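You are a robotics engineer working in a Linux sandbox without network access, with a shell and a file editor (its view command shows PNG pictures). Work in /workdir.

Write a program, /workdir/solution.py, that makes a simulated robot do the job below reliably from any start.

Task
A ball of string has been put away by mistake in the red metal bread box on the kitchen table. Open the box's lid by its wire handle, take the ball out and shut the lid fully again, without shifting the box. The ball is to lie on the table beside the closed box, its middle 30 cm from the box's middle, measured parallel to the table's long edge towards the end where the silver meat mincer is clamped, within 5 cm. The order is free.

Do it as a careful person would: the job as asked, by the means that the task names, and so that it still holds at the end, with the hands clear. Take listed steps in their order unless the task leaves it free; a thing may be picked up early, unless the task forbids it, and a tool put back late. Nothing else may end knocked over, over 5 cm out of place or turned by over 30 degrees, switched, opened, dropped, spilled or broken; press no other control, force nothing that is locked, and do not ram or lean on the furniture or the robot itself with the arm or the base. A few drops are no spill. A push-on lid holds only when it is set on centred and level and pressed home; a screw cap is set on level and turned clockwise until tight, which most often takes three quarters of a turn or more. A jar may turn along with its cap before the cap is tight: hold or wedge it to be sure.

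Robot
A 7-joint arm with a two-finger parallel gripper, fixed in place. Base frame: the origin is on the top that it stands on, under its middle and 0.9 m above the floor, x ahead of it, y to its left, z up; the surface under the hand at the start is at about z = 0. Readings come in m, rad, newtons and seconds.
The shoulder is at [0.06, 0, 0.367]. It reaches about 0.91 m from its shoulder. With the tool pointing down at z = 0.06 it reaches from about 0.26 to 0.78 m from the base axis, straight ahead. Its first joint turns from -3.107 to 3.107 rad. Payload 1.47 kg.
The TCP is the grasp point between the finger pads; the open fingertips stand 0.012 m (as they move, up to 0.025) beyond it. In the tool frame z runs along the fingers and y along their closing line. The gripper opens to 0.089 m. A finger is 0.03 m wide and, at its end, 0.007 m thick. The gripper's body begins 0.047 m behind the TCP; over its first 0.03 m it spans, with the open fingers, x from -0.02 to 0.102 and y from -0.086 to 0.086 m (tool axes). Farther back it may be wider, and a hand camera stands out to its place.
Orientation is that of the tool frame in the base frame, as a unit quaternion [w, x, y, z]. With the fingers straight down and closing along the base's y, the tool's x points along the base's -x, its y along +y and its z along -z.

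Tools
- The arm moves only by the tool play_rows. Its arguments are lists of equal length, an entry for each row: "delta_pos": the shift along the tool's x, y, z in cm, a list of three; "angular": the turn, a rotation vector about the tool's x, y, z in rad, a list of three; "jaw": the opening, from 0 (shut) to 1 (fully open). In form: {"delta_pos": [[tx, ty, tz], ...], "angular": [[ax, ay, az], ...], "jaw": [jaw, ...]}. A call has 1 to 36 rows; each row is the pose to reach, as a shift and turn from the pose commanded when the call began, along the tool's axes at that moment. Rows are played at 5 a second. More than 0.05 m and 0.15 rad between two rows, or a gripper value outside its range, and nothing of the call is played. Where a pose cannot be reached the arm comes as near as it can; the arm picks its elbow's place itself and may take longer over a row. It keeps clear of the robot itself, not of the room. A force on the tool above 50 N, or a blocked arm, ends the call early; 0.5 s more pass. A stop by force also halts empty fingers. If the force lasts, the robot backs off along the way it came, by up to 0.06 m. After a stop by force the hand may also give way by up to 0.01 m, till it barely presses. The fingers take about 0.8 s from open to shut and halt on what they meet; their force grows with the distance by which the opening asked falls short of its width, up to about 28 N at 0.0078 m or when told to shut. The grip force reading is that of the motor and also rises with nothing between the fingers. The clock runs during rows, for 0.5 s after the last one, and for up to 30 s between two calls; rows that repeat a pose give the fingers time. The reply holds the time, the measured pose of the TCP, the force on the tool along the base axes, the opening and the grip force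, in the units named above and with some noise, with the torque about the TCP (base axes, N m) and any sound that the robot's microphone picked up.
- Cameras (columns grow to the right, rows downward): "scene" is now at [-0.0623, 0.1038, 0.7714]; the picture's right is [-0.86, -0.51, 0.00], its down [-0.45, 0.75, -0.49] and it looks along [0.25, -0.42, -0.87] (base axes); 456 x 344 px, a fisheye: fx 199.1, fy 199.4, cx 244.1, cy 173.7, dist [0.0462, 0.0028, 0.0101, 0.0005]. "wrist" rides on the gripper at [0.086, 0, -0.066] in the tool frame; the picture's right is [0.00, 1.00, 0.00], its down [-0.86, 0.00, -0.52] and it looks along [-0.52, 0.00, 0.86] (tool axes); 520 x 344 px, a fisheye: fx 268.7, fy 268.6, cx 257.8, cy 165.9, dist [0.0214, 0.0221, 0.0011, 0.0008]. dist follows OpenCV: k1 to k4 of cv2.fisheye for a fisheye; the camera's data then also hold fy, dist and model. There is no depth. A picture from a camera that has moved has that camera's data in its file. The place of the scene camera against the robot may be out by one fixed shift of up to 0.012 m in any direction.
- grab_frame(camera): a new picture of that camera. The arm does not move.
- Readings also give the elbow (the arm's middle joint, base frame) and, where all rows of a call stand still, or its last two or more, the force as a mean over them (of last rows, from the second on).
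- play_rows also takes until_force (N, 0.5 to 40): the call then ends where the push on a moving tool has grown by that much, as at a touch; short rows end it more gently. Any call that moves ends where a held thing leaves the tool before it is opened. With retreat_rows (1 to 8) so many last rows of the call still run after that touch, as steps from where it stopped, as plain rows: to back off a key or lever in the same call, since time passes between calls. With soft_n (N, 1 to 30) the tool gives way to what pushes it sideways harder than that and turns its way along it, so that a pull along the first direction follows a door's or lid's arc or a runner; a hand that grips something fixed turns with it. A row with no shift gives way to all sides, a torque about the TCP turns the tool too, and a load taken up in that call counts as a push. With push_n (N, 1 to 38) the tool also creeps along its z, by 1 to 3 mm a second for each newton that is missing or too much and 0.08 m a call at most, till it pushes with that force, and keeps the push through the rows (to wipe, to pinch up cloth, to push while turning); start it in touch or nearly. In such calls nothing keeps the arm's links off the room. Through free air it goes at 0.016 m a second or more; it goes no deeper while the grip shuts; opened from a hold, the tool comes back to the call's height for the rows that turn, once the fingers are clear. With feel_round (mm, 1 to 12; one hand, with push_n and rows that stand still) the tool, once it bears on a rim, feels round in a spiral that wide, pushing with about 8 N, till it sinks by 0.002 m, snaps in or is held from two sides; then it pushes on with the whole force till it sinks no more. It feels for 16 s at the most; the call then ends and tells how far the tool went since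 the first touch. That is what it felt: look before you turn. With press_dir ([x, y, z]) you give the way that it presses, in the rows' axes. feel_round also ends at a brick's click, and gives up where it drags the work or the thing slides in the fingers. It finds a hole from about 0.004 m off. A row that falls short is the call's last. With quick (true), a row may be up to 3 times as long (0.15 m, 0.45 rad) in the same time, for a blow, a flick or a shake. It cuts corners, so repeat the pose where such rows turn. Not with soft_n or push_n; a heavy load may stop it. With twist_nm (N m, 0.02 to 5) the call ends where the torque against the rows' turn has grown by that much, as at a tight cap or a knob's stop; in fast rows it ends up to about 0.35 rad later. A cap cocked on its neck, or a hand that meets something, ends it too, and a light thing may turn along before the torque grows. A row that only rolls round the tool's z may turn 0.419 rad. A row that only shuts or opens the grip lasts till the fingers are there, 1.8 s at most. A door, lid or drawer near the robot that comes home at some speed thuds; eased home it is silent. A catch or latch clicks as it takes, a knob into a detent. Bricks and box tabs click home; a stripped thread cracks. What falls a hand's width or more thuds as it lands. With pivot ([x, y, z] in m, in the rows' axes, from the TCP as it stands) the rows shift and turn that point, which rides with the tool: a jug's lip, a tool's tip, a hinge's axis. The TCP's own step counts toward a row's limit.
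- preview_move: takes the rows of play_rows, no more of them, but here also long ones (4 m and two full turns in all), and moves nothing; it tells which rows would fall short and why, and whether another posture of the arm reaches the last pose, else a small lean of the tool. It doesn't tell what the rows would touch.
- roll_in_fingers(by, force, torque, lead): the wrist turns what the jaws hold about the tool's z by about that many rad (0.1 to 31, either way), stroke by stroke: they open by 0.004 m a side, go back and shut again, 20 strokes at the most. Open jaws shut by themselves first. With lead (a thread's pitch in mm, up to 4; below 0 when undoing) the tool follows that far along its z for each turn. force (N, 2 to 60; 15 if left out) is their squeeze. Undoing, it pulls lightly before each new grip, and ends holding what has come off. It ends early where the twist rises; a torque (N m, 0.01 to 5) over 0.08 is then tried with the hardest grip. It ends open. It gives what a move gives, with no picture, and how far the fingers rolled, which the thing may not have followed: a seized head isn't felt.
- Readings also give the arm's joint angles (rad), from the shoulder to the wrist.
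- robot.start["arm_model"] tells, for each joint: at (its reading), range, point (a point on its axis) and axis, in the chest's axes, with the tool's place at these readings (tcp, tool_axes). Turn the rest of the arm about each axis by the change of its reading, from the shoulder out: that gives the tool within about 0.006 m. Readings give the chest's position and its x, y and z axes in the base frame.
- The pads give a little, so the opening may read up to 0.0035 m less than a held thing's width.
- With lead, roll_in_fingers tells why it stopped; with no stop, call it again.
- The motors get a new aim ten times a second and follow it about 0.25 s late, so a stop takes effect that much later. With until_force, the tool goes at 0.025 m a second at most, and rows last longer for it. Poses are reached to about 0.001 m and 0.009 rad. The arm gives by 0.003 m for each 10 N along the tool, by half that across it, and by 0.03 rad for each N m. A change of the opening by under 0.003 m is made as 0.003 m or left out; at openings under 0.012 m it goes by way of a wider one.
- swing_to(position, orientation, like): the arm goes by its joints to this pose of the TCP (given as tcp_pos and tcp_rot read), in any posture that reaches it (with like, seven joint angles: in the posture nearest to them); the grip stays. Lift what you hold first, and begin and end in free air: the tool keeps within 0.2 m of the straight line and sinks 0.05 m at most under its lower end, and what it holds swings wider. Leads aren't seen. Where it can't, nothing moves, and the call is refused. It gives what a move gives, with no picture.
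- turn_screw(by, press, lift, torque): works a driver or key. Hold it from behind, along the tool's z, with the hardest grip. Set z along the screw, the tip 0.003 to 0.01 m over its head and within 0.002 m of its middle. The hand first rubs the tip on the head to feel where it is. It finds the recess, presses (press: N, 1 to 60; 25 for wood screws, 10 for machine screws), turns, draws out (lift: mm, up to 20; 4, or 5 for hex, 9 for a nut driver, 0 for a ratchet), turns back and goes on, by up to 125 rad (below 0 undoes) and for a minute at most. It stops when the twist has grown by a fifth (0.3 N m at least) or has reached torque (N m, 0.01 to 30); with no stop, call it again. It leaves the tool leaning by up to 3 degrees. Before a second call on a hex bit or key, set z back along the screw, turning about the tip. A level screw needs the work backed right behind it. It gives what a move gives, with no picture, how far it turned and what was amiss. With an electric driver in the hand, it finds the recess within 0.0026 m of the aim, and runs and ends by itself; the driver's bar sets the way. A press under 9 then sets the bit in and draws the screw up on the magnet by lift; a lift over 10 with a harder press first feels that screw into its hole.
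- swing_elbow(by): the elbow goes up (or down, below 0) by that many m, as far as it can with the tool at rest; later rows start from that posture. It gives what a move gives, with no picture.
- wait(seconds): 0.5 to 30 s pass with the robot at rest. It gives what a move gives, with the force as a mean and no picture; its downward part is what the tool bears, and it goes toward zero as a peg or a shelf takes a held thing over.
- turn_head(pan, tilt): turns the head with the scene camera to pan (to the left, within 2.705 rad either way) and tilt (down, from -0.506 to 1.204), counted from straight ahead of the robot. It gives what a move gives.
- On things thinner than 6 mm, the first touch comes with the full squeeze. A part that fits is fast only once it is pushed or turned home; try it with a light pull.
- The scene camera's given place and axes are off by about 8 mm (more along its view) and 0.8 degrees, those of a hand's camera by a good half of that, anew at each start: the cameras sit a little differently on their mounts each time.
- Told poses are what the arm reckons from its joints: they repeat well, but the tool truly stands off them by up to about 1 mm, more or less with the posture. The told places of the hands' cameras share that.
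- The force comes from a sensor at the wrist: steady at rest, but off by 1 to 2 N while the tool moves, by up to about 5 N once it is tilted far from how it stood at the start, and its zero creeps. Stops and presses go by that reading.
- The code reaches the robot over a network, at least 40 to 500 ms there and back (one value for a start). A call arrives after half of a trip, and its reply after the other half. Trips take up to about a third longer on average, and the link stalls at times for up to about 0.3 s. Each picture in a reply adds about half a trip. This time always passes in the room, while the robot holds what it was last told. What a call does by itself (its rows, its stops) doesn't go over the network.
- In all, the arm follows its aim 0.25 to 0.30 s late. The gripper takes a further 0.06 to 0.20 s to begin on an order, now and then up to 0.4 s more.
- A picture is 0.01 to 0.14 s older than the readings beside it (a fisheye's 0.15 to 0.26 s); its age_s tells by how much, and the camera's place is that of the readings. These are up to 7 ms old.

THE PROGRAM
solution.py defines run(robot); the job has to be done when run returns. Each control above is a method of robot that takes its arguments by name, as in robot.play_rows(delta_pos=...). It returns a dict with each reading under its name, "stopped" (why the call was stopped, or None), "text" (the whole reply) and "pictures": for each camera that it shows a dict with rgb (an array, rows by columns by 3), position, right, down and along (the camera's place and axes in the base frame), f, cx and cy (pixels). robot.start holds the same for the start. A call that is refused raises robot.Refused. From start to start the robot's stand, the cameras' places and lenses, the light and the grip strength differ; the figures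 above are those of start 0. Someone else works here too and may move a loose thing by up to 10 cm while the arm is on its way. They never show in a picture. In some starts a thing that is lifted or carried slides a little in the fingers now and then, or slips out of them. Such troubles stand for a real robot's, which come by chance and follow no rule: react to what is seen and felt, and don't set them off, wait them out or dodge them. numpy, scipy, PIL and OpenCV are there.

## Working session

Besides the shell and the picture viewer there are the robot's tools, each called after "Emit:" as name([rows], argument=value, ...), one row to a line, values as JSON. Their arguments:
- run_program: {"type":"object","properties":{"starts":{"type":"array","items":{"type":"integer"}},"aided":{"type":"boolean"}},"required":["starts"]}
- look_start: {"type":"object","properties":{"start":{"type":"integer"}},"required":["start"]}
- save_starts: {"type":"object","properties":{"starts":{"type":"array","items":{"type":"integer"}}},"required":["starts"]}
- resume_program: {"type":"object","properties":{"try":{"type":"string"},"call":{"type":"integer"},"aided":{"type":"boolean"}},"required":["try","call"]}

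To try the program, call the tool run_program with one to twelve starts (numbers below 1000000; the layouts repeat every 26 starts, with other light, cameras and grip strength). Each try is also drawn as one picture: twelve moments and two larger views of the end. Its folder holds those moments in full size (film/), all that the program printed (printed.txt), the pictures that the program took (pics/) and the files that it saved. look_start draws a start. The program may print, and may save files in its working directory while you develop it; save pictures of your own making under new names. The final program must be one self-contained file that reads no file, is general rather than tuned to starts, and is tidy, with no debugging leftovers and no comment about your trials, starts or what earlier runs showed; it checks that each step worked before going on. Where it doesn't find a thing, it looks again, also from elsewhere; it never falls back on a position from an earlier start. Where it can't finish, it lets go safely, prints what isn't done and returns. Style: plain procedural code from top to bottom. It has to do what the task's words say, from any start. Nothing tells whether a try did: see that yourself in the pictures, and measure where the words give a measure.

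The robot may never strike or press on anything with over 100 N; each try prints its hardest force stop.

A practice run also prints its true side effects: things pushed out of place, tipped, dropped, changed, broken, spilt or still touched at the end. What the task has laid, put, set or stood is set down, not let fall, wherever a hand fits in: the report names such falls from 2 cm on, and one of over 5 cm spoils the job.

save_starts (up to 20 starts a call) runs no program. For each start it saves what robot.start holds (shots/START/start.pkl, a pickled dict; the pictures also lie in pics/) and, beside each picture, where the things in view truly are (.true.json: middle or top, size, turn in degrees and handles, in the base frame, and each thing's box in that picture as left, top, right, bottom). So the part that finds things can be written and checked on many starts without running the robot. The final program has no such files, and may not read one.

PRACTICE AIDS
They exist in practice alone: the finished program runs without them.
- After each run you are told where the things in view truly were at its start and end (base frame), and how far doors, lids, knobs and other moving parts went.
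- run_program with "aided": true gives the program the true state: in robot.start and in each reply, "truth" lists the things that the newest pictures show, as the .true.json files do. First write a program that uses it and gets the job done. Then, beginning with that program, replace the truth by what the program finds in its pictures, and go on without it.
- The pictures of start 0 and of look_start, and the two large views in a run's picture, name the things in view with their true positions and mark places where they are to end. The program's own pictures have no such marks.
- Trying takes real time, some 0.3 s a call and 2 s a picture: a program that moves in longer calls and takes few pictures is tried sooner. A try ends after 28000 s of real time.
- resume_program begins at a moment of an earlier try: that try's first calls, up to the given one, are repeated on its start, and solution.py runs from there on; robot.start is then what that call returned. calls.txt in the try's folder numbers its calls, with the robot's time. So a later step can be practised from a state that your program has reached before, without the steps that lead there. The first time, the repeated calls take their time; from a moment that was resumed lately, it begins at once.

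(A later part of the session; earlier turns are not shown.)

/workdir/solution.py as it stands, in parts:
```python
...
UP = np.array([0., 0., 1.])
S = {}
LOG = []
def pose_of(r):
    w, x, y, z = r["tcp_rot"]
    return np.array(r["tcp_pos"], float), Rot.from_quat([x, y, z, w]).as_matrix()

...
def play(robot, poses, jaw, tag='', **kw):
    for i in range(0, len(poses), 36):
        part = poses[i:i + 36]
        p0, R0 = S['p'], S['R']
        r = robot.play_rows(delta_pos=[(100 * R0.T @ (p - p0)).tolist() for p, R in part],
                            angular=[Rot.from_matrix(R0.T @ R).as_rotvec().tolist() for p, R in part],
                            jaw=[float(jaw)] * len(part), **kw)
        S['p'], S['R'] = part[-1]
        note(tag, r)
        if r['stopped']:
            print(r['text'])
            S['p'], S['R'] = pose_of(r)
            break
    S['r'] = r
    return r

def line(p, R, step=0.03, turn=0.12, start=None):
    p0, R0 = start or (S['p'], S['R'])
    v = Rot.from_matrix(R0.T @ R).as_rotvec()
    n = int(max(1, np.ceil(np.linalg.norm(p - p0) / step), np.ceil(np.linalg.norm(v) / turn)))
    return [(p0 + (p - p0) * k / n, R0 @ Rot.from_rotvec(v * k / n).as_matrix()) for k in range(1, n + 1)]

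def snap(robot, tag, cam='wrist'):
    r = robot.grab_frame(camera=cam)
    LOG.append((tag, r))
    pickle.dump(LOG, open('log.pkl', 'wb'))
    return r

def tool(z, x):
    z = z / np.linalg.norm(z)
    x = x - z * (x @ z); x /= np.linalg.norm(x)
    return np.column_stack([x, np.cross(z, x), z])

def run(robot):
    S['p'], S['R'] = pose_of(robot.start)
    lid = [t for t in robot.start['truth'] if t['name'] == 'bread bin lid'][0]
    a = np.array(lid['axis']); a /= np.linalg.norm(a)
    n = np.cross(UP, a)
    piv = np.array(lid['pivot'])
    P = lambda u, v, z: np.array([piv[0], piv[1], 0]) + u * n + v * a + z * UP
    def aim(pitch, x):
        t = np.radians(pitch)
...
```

View /workdir/runs/004_start0/film.png

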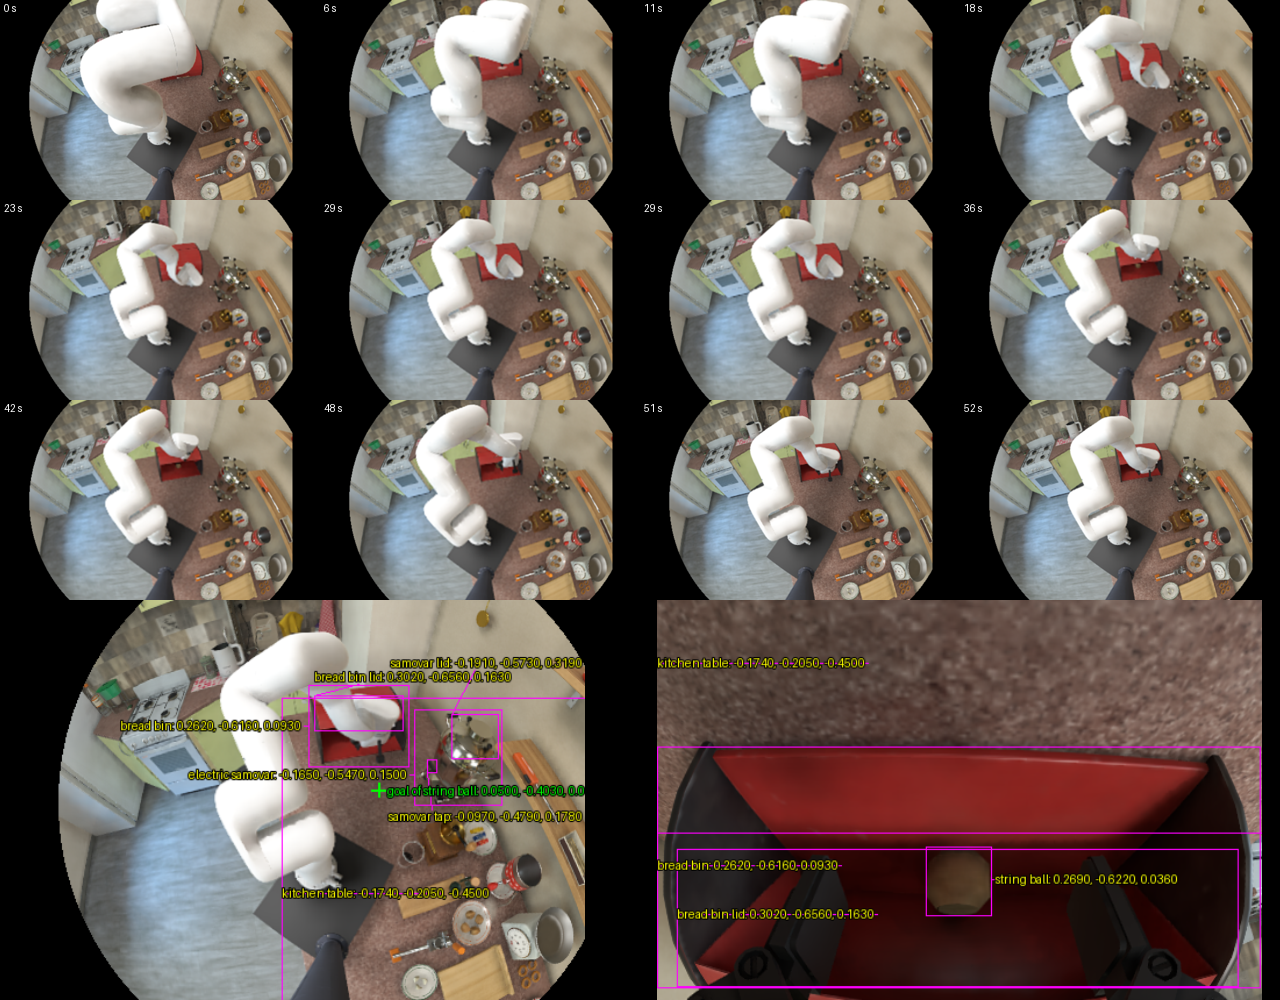

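```bash
cd /workdir; cat > dev/mont.py <<'EOF'
import sys,cv2,numpy as np
out=sys.argv[1]; cols=int(sys.argv[2]); sc=float(sys.argv[3]); fs=sys.argv[4:]
ims=[]
for f in fs:
    im=cv2.imread(f); im=cv2.resize(im,None,fx=sc,fy=sc,interpolation=cv2.INTER_CUBIC if sc>1 else cv2.INTER_AREA)
    cv2.putText(im,'/'.join(f.split('/')[-3:]).replace('pics/',''),(3,12),0,0.4,(0,255,255),1)
    ims.append(im)
h=max(i.shape[0] for i in ims);w=max(i.shape[1] for i in ims)
rows=-(-len(ims)//cols)
M=np.zeros((rows*h,cols*w,3),np.uint8)
for k,i in enumerate(ims): M[k//cols*h:k//cols*h+i.shape[0],k%cols*w:k%cols*w+i.shape[1]]=i
cv2.imwrite(out,M)
EOF
cd runs/004_start0/pics; python3 /workdir/dev/mont.py /tmp/a.png 3 1.2 002_wrist.png 005_wrist.png 007_wrist.png 011_wrist.png 014_wrist.png 017_wrist.png 019_wrist.png 028_wrist.png 035_wrist.png; cat 002_wrist.json; echo; cat 007_wrist.json; grep -n -A16 "^view t" ../printed.txt | head -0
```

```text
{"position": [0.056, -0.4088, 0.4669], "right": [0.7068, 0.7074, -0.0031], "down": [0.6075, -0.6047, 0.515], "along": [0.3624, -0.3659, -0.8572], "f": 268.7, "cx": 257.8, "cy": 165.9, "fy": 268.6, "dist": [0.0214, 0.0221, 0.0011, 0.0008], "model": "fisheye", "age_s": 0.245}
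{"position": [0.0559, -0.4081, 0.1961], "right": [0.7078, 0.7064, -0.0021], "down": [0.6051, -0.6048, 0.5177], "along": [0.3645, -0.3677, -0.8555], "f": 268.7, "cx": 257.8, "cy": 165.9, "fy": 268.6, "dist": [0.0214, 0.0221, 0.0011, 0.0008], "model": "fisheye", "age_s": 0.246}
```

View /tmp/a.png

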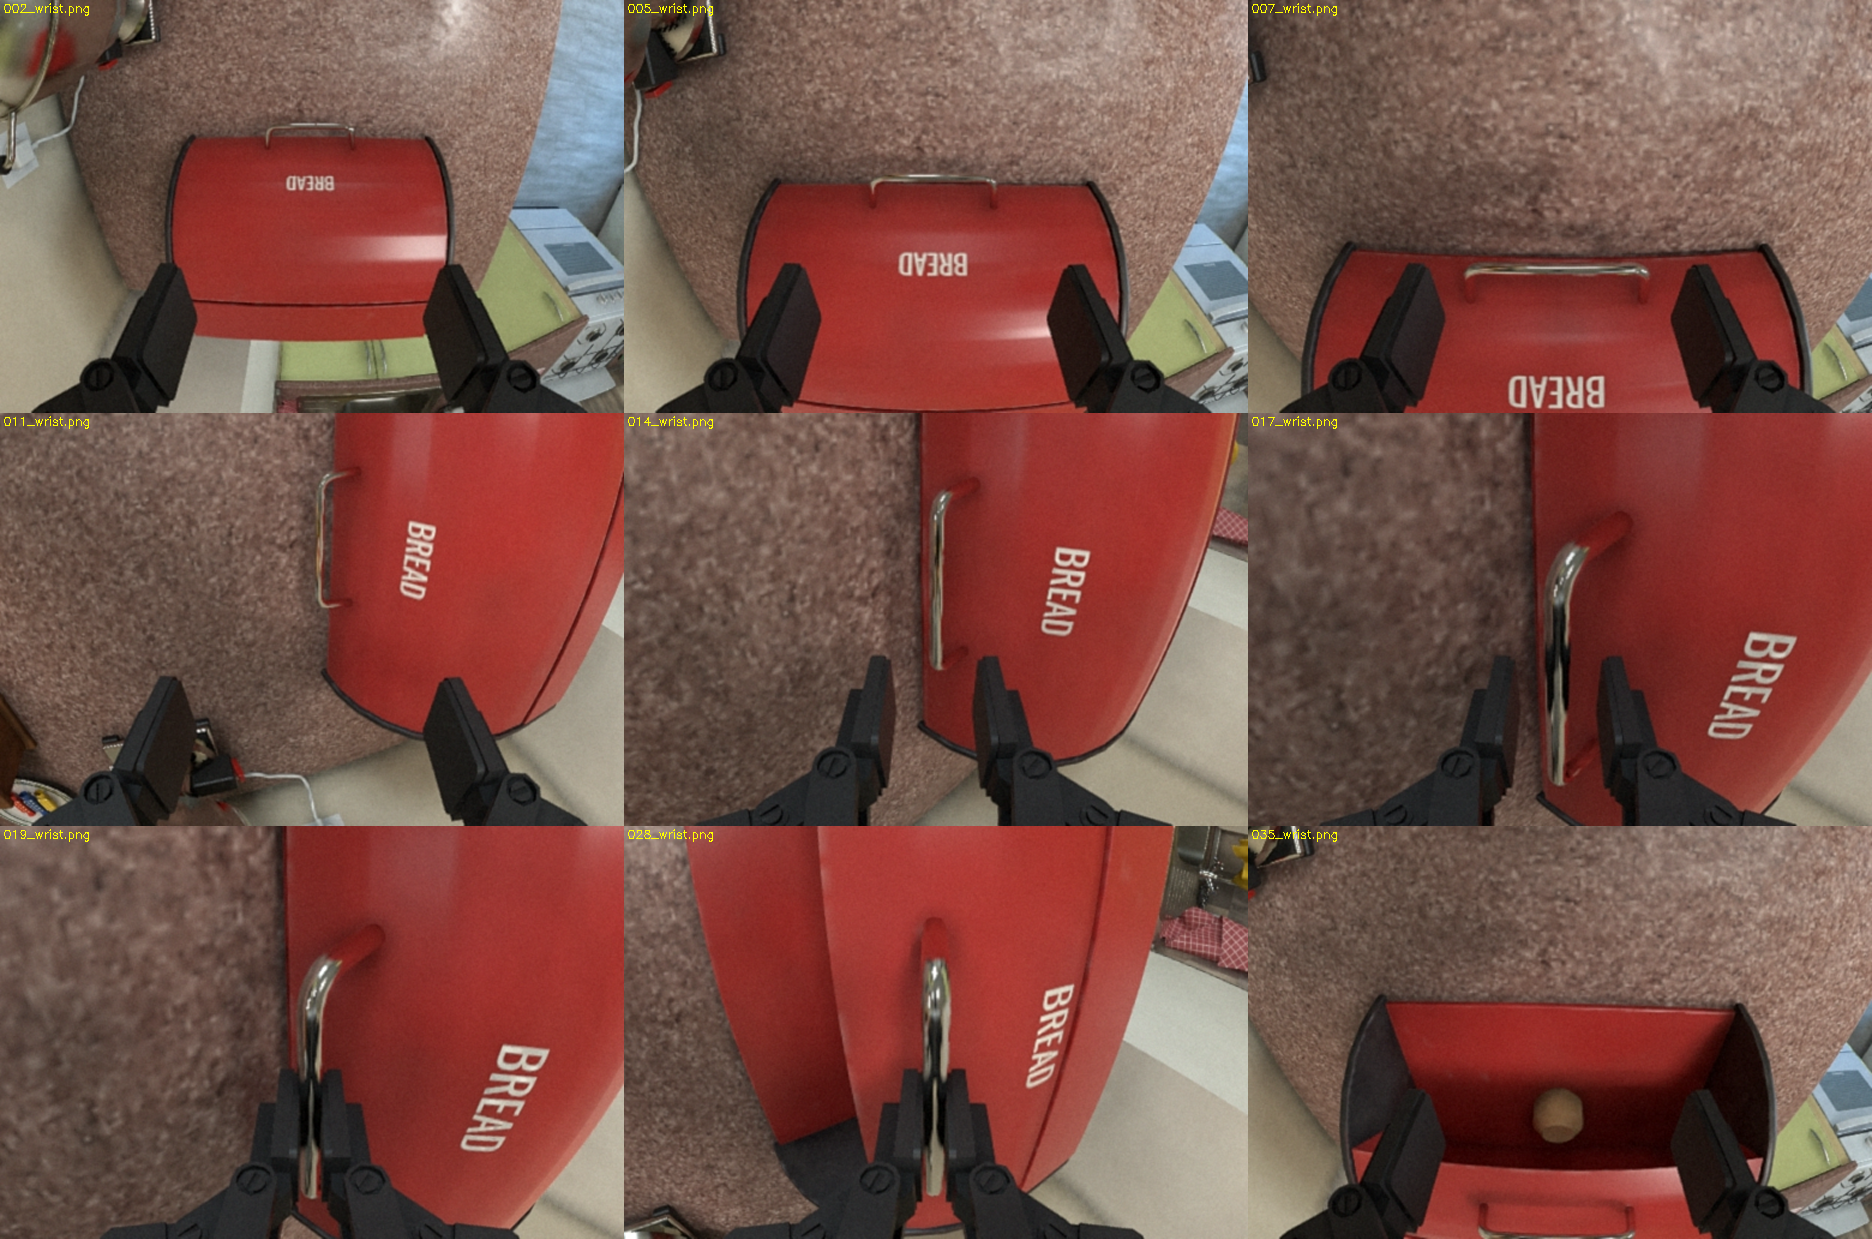

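```bash
cd /workdir; python3 - <<'EOF'
s=open('solution.py').read()
s=s[:s.index('def run(robot)')]
s=s.replace("""        if r['stopped']:
            print(r['text'])
""","""        odd = [l for l in r['text'].split('\\n') if l.split(':')[0] not in ('time','tcp_pos','tcp_rot','force','moment','gripper_width','gripper_force','joint angles','elbow',"joints allow a turn about the tool's z of",'chest position','chest axes','head pan, tilt')]
        if odd: print('   ODD', odd, [k for k in r if k not in ('time','tcp_pos','tcp_rot','force','moment','gripper_width','gripper_force','joint angles','elbow','chest position','chest axes')])
        if r['stopped'] or np.linalg.norm(pose_of(r)[0] - S['p']) > 0.006:
""")
s+='''
def find(r, name):
    return ([t for t in r['truth'] if t['name'] == name] or [None])[0]

def run(robot):
    S['p'], S['R'] = pose_of(robot.start)
    LOG.append(('start', robot.start))
    lid = find(robot.start, 'bread bin lid')
    a = np.array(lid['axis']); a /= np.linalg.norm(a)
    n = np.cross(UP, a)
    piv = np.array(lid['pivot'])
    P = lambda u, v, z: np.array([piv[0], piv[1], 0]) + u * n + v * a + z * UP
    def aim(pitch, x):
        t = np.radians(pitch)
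        return tool(-n * np.cos(t) - UP * np.sin(t), x)
    def at(deg, back=0.012):
        th = np.radians(12.1 + deg)
        R = aim(45 + deg * 15 / 78, -a)
        return P(0.2056 * np.cos(th), 0, 0.01 + 0.2056 * np.sin(th)) - back * R[:, 2], R
    p = S['p'].copy(); p[2] = 0.43; p[:2] *= 0.93
    play(robot, line(p, S['R']), 1, 'up')
    play(robot, line(P(0.2, 0, 0.42), aim(90, n)), 1, 'view')
    snap(robot, 'v1')
    play(robot, line(P(0.17, 0, 0.28), aim(85, n)), 1, 'view2')
    snap(robot, 'v2')
    play(robot, line(P(0.19, -0.03, 0.30), aim(70, -a)), 1, 'view3')
    snap(robot, 'v3')
    play(robot, line(*at(0, 0.07)), 0.3, 'pre')
    snap(robot, 'v4')
    play(robot, line(*at(0), 0.01), 0.3, 'in', until_force=5)
    snap(robot, 'v5')
    play(robot, [at(0)], 0, 'shut')
    for a0 in range(0, 76, 19):
        r = play(robot, [at(a0 + 19 * k / 8) for k in range(1, 9)] + [at(a0 + 19)] * 2, 0, 'arc')
        if r['stopped']: break
    r = snap(robot, 'v6')
    print(find(r, 'bread bin lid'))
    play(robot, [(S['p'], S['R'])], 0.3, 'open')
    play(robot, line(*at(76, 0.06)), 0.3, 'back')
    snap(robot, 'v7')
    play(robot, line(P(0.17, 0, 0.26), aim(75, n)), 1, 'view5')
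    r = snap(robot, 'b1')
    ball = find(r, 'string ball'); print(ball)
    R = aim(63, n)
    b = np.array(ball['centre'])
    play(robot, line(b - 0.16 * R[:, 2], R), 1, 'b-pre')
    r = snap(robot, 'b2')
    ball = find(r, 'string ball'); print(ball); b = np.array(ball['centre'])
    play(robot, line(b - 0.07 * R[:, 2], R, 0.015), 1, 'b-pre2')
    r = snap(robot, 'b3')
    ball = find(r, 'string ball'); print(ball); b = np.array(ball['centre'])
    play(robot, line(b - 0.009 * R[:, 2], R, 0.01), 1, 'b-in', until_force=5)
    r = snap(robot, 'b4')
    print(find(r, 'string ball'))
    snap(robot, 's1', 'scene')
    play(robot, [(S['p'], R)], 0, 'grip')
    r = snap(robot, 'b5')
    z0 = S['p'][2]
    play(robot, line(S['p'] - 0.015 * R[:, 2], R, 0.005), 0, 'lift')
    play(robot, line(P(0.13, 0, z0 + 0.015), R, 0.015), 0, 'out')
    play(robot, line(P(0.348, 0, z0 + 0.01), R, 0.015), 0, 'carry')
    r = snap(robot, 'b6')
    print(find(r, 'string ball'))
    play(robot, line(P(0.348, 0, z0 - 0.016), R, 0.002), 0, 'down', until_force=3)
    snap(robot, 's2', 'scene')
    play(robot, [(S['p'], R)], 1, 'release')
    play(robot, line(S['p'] + 0.12 * UP, R), 1, 'up')
    r = snap(robot, 'b7')
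    print(find(r, 'string ball'))
    play(robot, line(P(0.2, 0, 0.27), aim(75, n)), 1, 'view6')
    snap(robot, 'b8')
    play(robot, line(*at(76, 0.07)), 0.3, 'pre')
    snap(robot, 'c1')
    play(robot, line(*at(76), 0.01), 0.3, 'in', until_force=5)
    play(robot, [at(76)], 0, 'shut')
    for a0 in range(76, 4, -18):
        r = play(robot, [at(a0 - 18 * k / 8) for k in range(1, 9)] + [at(a0 - 18)] * 2, 0, 'arc')
        if r['stopped']: break
    r = play(robot, [at(4 - 0.3 * k) for k in range(1, 20)], 0, 'home', until_force=8)
    r = snap(robot, 'c2')
    print(find(r, 'bread bin lid'))
    snap(robot, 's3', 'scene')
    play(robot, [(S['p'], S['R'])], 0.3, 'open')
    play(robot, line(*at(0, 0.06)), 0.3, 'back')
    play(robot, line(P(0.27, 0, 0.33), aim(90, n)), 1, 'end')
    r = snap(robot, 'e1')
'''
open('solution.py','w').write(s)
EOF
```

```text
(no output)
```

Emit:
run_program(starts=[0,8,10], aided=true)

```text
start 0: the program ran to its end; ended at 113 s after 57 calls; force stops 0; side effects: none; picture: runs/005_start0/film.png
truly, at the start (base frame, m): bread bin lid middle [0.215, -0.569, 0.116], turned to -0.0 degrees (shut 0.0, open 78.0); kitchen table middle [-0.174, -0.205, -0.45], turned -135.0 degrees
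truly, at the end (base frame, m): bread bin lid middle [0.215, -0.569, 0.116], turned to -0.0 degrees (shut 0.0, open 78.0); string ball middle [0.051, -0.404, 0.026], turned -135.0 degrees; kitchen table middle [-0.174, -0.205, -0.45], turned -135.0 degrees; samovar tap middle [-0.097, -0.479, 0.178], turned to 0.0 degrees (shut 0.0, open 90.0); samovar lid middle [-0.191, -0.573, 0.319], turned 135.0 degrees; bread bin middle [0.262, -0.616, 0.093], turned -135.0 degrees; electric samovar middle [-0.165, -0.547, 0.15], turned 135.0 degrees; samovar switch middle [-0.126, -0.637, 0.042], turned to -12.0 degrees (shut -12.0, open 12.0)
truly, parts that move: bread bin lid turns from 0 (shut) to 78 (open) degrees: -0 at the start, -0 to 76.1 on the way, -0 at the end; samovar tap turns from 0 (shut) to 90 (open) degrees: 0 at the start, 0 to 0 on the way, 0 at the end; samovar switch turns from -12 (shut) to 12 (open) degrees: -12 at the start, -12 to -12 on the way, -12 at the end; coffee mill drawer slides from 0 (shut) to 82 (open) mm: -0 at the start, -0 to -0 on the way, -0 at the end; coffee mill crank turns from 0 (shut) to 360 (open) degrees: -0 at the start, -0 to -0 on the way, -0 at the end
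09, 3.79]'] ['stopped', 'text', 'mean force', "joints allow a turn about the tool's z of", 'head pan, tilt', 'truth', 'pictures']
arc t 96.1 p [ 0.1667 -0.5207  0.1354] err mm [-1.4  0.4  1. ] rot [ 0.0003 -0.0018 -0.0008] F [-3.0, -1.3, 2.3] M [0.16, -0.02, 0.15] w 0.0079 28.4 None q [-2.183, 0.581, 0.836, 2.187, 1.705, 0.054, -0.888] []
   ODD ['mean force: [-2.27, 0.01, 2.4]'] ['stopped', 'text', 'mean force', "joints allow a turn about the tool's z of", 'head pan, tilt', 'truth', 'pictures']
arc t 99.2 p [ 0.1473 -0.5014  0.0765] err mm [-1.1  0.   0.9] rot [-0.005  -0.0052 -0.0022] F [-2.5, -0.3, 1.5] M [-0.1, 0.18, -0.02] w 0.0076 28.2 None q [-2.115, 0.665, 0.627, 2.18, 2.072, 0.25, -1.367] []
   ODD ['mean force: [-2.29, -0.13, 1.51]'] ['stopped', 'text', 'mean force', "joints allow a turn about the tool's z of", 'head pan, tilt', 'truth', 'pictures']
home t 103.9 p [ 0.1449 -0.499   0.0619] err mm [-0.1 -1.   6.3] rot [-0.0038 -0.0016 -0.0025] F [-1.3, -0.7, 1.4] M [0.04, 0.06, 0.02] w 0.0079 27.8 stopped in row 19: the force on the tool changed by as much as was asked; the commanded pose now lies on the row's line, as far along as the tool got q [-2.091, 0.693, 0.574, 2.176, 2.117, 0.302, -1.435] []
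   ODD ["stopped in row 19: the force on the tool changed by as much as was asked; the commanded pose now lies on the row's line, as far along as the tool got"] ['stopped', 'text', "joints allow a turn about the tool's z of", 'head pan, tilt', 'stopped in row 19', 'truth', 'pictures']
{'name': 'bread bin lid', 'centre': [0.215, -0.569, 0.116], 'handles': [[0.151, -0.505, 0.053]], 'moves': 'turns', 'axis': [0.71, 0.71, 0.0], 'pivot': [0.294, -0.647, 0.01], 'now': -0.0, 'shut_open': [0.0, 78.0]}
open t 107.0 p [ 0.1456 -0.4984  0.0621] err mm [0.7 0.6 0.2] rot [0. 0. 0.] F [0.2, 0.4, 0.9] M [0.02, 0.08, -0.04] w 0.0264 0.1 None q [-2.087, 0.691, 0.572, 2.178, 2.121, 0.304, -1.436] []
   ODD ['mean force: [0.05, 0.29, 0.95]'] ['stopped', 'text', 'mean force', "joints allow a turn about the tool's z of", 'head pan, tilt', 'truth', 'pictures']
back t 108.5 p [ 0.1233 -0.474   0.0954] err mm [ 1.5  0.8 -0.1] rot [ 0.0018 -0.0008 -0.0007] F [0.0, 0.1, 0.8] M [0.06, 0.06, -0.01] w 0.0264 0.1 None q [-2.201, 0.534, 0.639, 2.32, 1.986, 0.323, -1.285] []
end t 112.5 p [ 0.1031 -0.4564  0.3304] err mm [ 0.  -0.3  0.4] rot [ 0.0037 -0.0015  0.004 ] F [-0.3, 0.0, 0.8] M [0.0, -0.04, -0.02] w 0.0888 0.1 None q [-2.133, 0.747, 1.175, 1.417, 2.457, -1.426, -0.176] []

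start 8: the program ran to its end; ended at 85 s after 57 calls; force stops 0; side effects: none; picture: runs/005_start8/film.png
truly, at the start (base frame, m): bread bin lid middle [0.286, -0.569, 0.116], turned to -0.0 degrees (shut 0.0, open 78.0); kitchen table middle [-0.104, -0.205, -0.45], turned -135.0 degrees; samovar lid middle [-0.12, -0.573, 0.319], turned 135.0 degrees; piezo gas lighter middle [-0.308, -0.411, 0.38], turned 135.0 degrees; samovar tap middle [-0.027, -0.479, 0.178], turned to 0.0 degrees (shut 0.0, open 90.0); coffee mill crank middle [-0.219, -0.276, 0.181], turned to -0.0 degrees (shut 0.0, open 360.0); electric samovar middle [-0.095, -0.547, 0.15], turned 135.0 degrees; coffee mill middle [-0.184, -0.311, 0.075], turned 135.0 degrees; nutcracker lever middle [-0.287, -0.174, 0.163], turned to 0.2 degrees (shut 0.0, open 66.0); long match middle [-0.46, -0.267, 0.377], turned 135.0 degrees; long match box middle [-0.464, -0.272, 0.381], turned 135.0 degrees; long match middle [-0.468, -0.276, 0.377], turned 135.0 degrees; long match middle [-0.477, -0.284, 0.377], turned 135.0 degrees; sweet dish middle [-0.332, -0.431, 0.011], turned 176.0 degrees; coffee bean glass middle [-0.099, -0.198, 0.053], turned -135.0 degrees; red wrapped sweet middle [-0.351, -0.413, 0.011], turned -133.0 degrees
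truly, at the end (base frame, m): bread bin lid middle [0.286, -0.569, 0.116], turned to -0.0 degrees (shut 0.0, open 78.0); string ball middle [0.12, -0.404, 0.026], turned -135.0 degrees; kitchen table middle [-0.104, -0.205, -0.45], turned -135.0 degrees; samovar tap middle [-0.027, -0.479, 0.178], turned to 0.0 degrees (shut 0.0, open 90.0); samovar lid middle [-0.12, -0.573, 0.319], turned 135.0 degrees; bread bin middle [0.333, -0.616, 0.093], turned -135.0 degrees; electric samovar middle [-0.095, -0.547, 0.15], turned 135.0 degrees; samovar switch middle [-0.056, -0.637, 0.042], turned to -12.0 degrees (shut -12.0, open 12.0)
truly, parts that move: bread bin lid turns from 0 (shut) to 78 (open) degrees: -0 at the start, -0 to 76 on the way, -0 at the end; samovar tap turns from 0 (shut) to 90 (open) degrees: 0 at the start, 0 to 0 on the way, 0 at the end; coffee mill crank turns from 0 (shut) to 360 (open) degrees: -0 at the start, -0 to -0 on the way, -0 at the end; nutcracker lever turns from 0 (shut) to 66 (open) degrees: 0.2 at the start, 0.2 to 0.2 on the way, 0.2 at the end; samovar switch turns from -12 (shut) to 12 (open) degrees: -12 at the start, -12 to -12 on the way, -12 at the end
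[-2.009, 0.569, 0.74, 2.243, -0.127, -0.082, 1.03] []
   ODD ['mean force: [-0.33, -0.79, 3.07]'] ['stopped', 'text', 'mean force', "joints allow a turn about the tool's z of", 'truth', 'pictures']
arc t 71.8 p [ 0.2375 -0.5208  0.1329] err mm [-0.6  0.3 -1.5] rot [ 0.0023  0.0051 -0.0029] F [-2.6, 0.7, 0.1] M [0.16, -0.09, 0.27] w 0.008 27.5 None q [-2.115, 0.689, 0.737, 2.381, -0.197, -0.307, 0.941] []
   ODD ['mean force: [-1.46, -0.71, 0.34]'] ['stopped', 'text', 'mean force', "joints allow a turn about the tool's z of", 'truth', 'pictures']
arc t 74.4 p [ 0.2184 -0.5017  0.0754] err mm [-0.  -0.3 -0.2] rot [-0.0013  0.0044 -0.0056] F [-0.2, -2.2, 0.2] M [-0.08, -0.15, 0.03] w 0.0077 28.1 None q [-2.135, 0.897, 0.651, 2.4, -0.29, -0.513, 0.838] []
   ODD ['mean force: [-0.37, -2.39, 0.18]'] ['stopped', 'text', 'mean force', "joints allow a turn about the tool's z of", 'truth', 'pictures']
home t 78.5 p [ 0.2157 -0.4995  0.062 ] err mm [ 0.7 -1.5  6.4] rot [-0.0007  0.0025 -0.0016] F [0.1, -0.6, 1.2] M [-0.05, -0.02, -0.03] w 0.008 27.3 stopped in row 18: the force on the tool changed by as much as was asked; the commanded pose now lies on the row's line, as far along as the tool got q [-2.143, 0.956, 0.634, 2.388, -0.323, -0.552, 0.815] []
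   ODD ["stopped in row 18: the force on the tool changed by as much as was asked; the commanded pose now lies on the row's line, as far along as the tool got"] ['stopped', 'text', "joints allow a turn about the tool's z of", 'stopped in row 18', 'truth', 'pictures']
{'name': 'bread bin lid', 'centre': [0.286, -0.569, 0.116], 'handles': [[0.222, -0.505, 0.053]], 'moves': 'turns', 'axis': [0.71, 0.71, 0.0], 'pivot': [0.364, -0.647, 0.01], 'now': -0.0, 'shut_open': [0.0, 78.0]}
open t 79.8 p [ 0.2156 -0.4995  0.0619] err mm [-0.1  0.  -0.1] rot [0. 0. 0.] F [-0.7, -0.4, 0.3] M [0.06, -0.06, 0.09] w 0.0262 0.0 None q [-2.143, 0.958, 0.634, 2.388, -0.323, -0.552, 0.815] []
   ODD ['mean force: [-0.54, -0.39, 0.44]'] ['stopped', 'text', 'mean force', "joints allow a turn about the tool's z of", 'truth', 'pictures']
back t 81.0 p [ 0.1917 -0.4739  0.0959] err mm [-0.1  0.9  0.4] rot [ 0.0045  0.0043 -0.0022] F [-0.7, -0.4, 0.1] M [0.03, -0.07, 0.08] w 0.0262 0.0 None q [-2.29, 0.82, 0.698, 2.529, -0.38, -0.515, 0.855] []
end t 84.5 p [ 0.1726 -0.4558  0.3305] err mm [-0.5  0.3  0.5] rot [ 0.0015  0.0037 -0.0005] F [0.5, 0.0, 0.2] M [0.0, 0.08, 0.0] w 0.0889 0.1 None q [-1.923, 0.002, 0.597, 2.028, -0.005, 1.115, 2.604] []

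start 10: the program crashed; ended at 78 s after 46 calls; force stops 0; side effects: none; picture: runs/005_start10/film.png
truly, at the start (base frame, m): bread bin lid middle [0.322, -0.604, 0.116], turned to -0.0 degrees (shut 0.0, open 78.0); kitchen table middle [-0.068, -0.241, -0.45], turned -135.0 degrees
truly, at the end (base frame, m): bread bin lid middle [0.429, -0.712, 0.157], turned to 62.1 degrees (shut 0.0, open 78.0); string ball middle [0.375, -0.658, 0.036], turned -135.0 degrees; kitchen table middle [-0.068, -0.241, -0.45], turned -135.0 degrees; bread bin middle [0.369, -0.651, 0.093], turned -135.0 degrees; samovar tap middle [0.009, -0.515, 0.178], turned to 0.0 degrees (shut 0.0, open 90.0); samovar lid middle [-0.085, -0.608, 0.319], turned 135.0 degrees; electric samovar middle [-0.059, -0.583, 0.15], turned 135.0 degrees
truly, parts that move: bread bin lid turns from 0 (shut) to 78 (open) degrees: -0 at the start, -0 to 62.1 on the way, 62.1 at the end; samovar tap turns from 0 (shut) to 90 (open) degrees: 0 at the start, 0 to 0 on the way, 0 at the end; samovar switch turns from -12 (shut) to 12 (open) degrees: -12 at the start, -12 to -12 on the way, -12 at the end; coffee mill crank turns from 0 (shut) to 360 (open) degrees: -0 at the start, -0 to -0 on the way, -0 at the end; lighter trigger slides from 0 (shut) to 7 (open) mm: -0 at the start, -0 to -0 on the way, -0 at the end
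', 'text', 'mean force', "joints allow a turn about the tool's z of", 'truth', 'pictures']
up t 68.8 p [ 0.1546 -0.4353  0.2208] err mm [0.7 0.6 0. ] rot [-0.004   0.0029 -0.0031] F [1.0, -0.5, -0.3] M [0.03, 0.08, -0.05] w 0.0887 0.0 None q [-2.576, 1.44, 1.808, 2.244, 1.593, -1.258, 0.51] []
{'name': 'string ball', 'centre': [0.375, -0.658, 0.036], 'size': [0.056, 0.056, 0.052], 'yaw': -135.0, 'tilt': 0, 'foot_top_z': [0.01, 0.062]}
view6 t 71.7 p [ 0.2585 -0.5406  0.2695] err mm [-0.1 -0.  -0.5] rot [ 0.0053  0.0009 -0.0052] F [0.1, -0.8, 0.1] M [0.07, 0.0, 0.0] w 0.0887 0.1 None q [-1.815, 1.225, 1.543, 1.168, 1.864, -1.424, 0.157] []
pre t 75.2 p [ 0.3236 -0.6039  0.2725] err mm [-46.5  48.2  -3.4] rot [ 0.2436 -0.1152 -0.6086] F [0.8, -0.7, -0.5] M [0.03, 0.05, -0.04] w 0.0267 0.1 None q [-1.4, 1.321, 1.609, 0.483, 1.648, -1.388, -1.018] []
   ODD ['out of reach, approached as far as the arm can: row 9 (row 9: the arm is stretched; short by 0.011 m and 0.105 rad)'] ['stopped', 'text', 'out of reach, approached as far as the arm can', "joints allow a turn about the tool's z of", 'truth', 'pictures']
in t 77.1 p [ 0.3242 -0.6045  0.2706] err mm [-66.7  68.4  44.8] rot [ 0.2384 -0.1136 -0.5973] F [0.6, -0.5, -0.1] M [0.02, 0.04, -0.03] w 0.0267 0.0 None q [-1.405, 1.323, 1.607, 0.496, 1.649, -1.382, -1.025] []
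   ODD ['out of reach, approached as far as the arm can: row 1 (row 1: the arm is stretched; short by 0.008 m and 0.052 rad)'] ['stopped', 'text', 'out of reach, approached as far as the arm can', "joints allow a turn about the tool's z of", 'truth', 'pictures']
Traceback (most recent call last):
  File "solution.py", line 125, in run
    play(robot, [at(76)], 0, 'shut')
    ~~~~^^^^^^^^^^^^^^^^^^^^^^^^^^^^
  File "solution.py", line 21, in play
    r = robot.play_rows(delta_pos=[(100 * R0.T @ (p - p0)).tolist() for p, R in part],
Refused: row 1 steps farther than a row can; nothing moved
```

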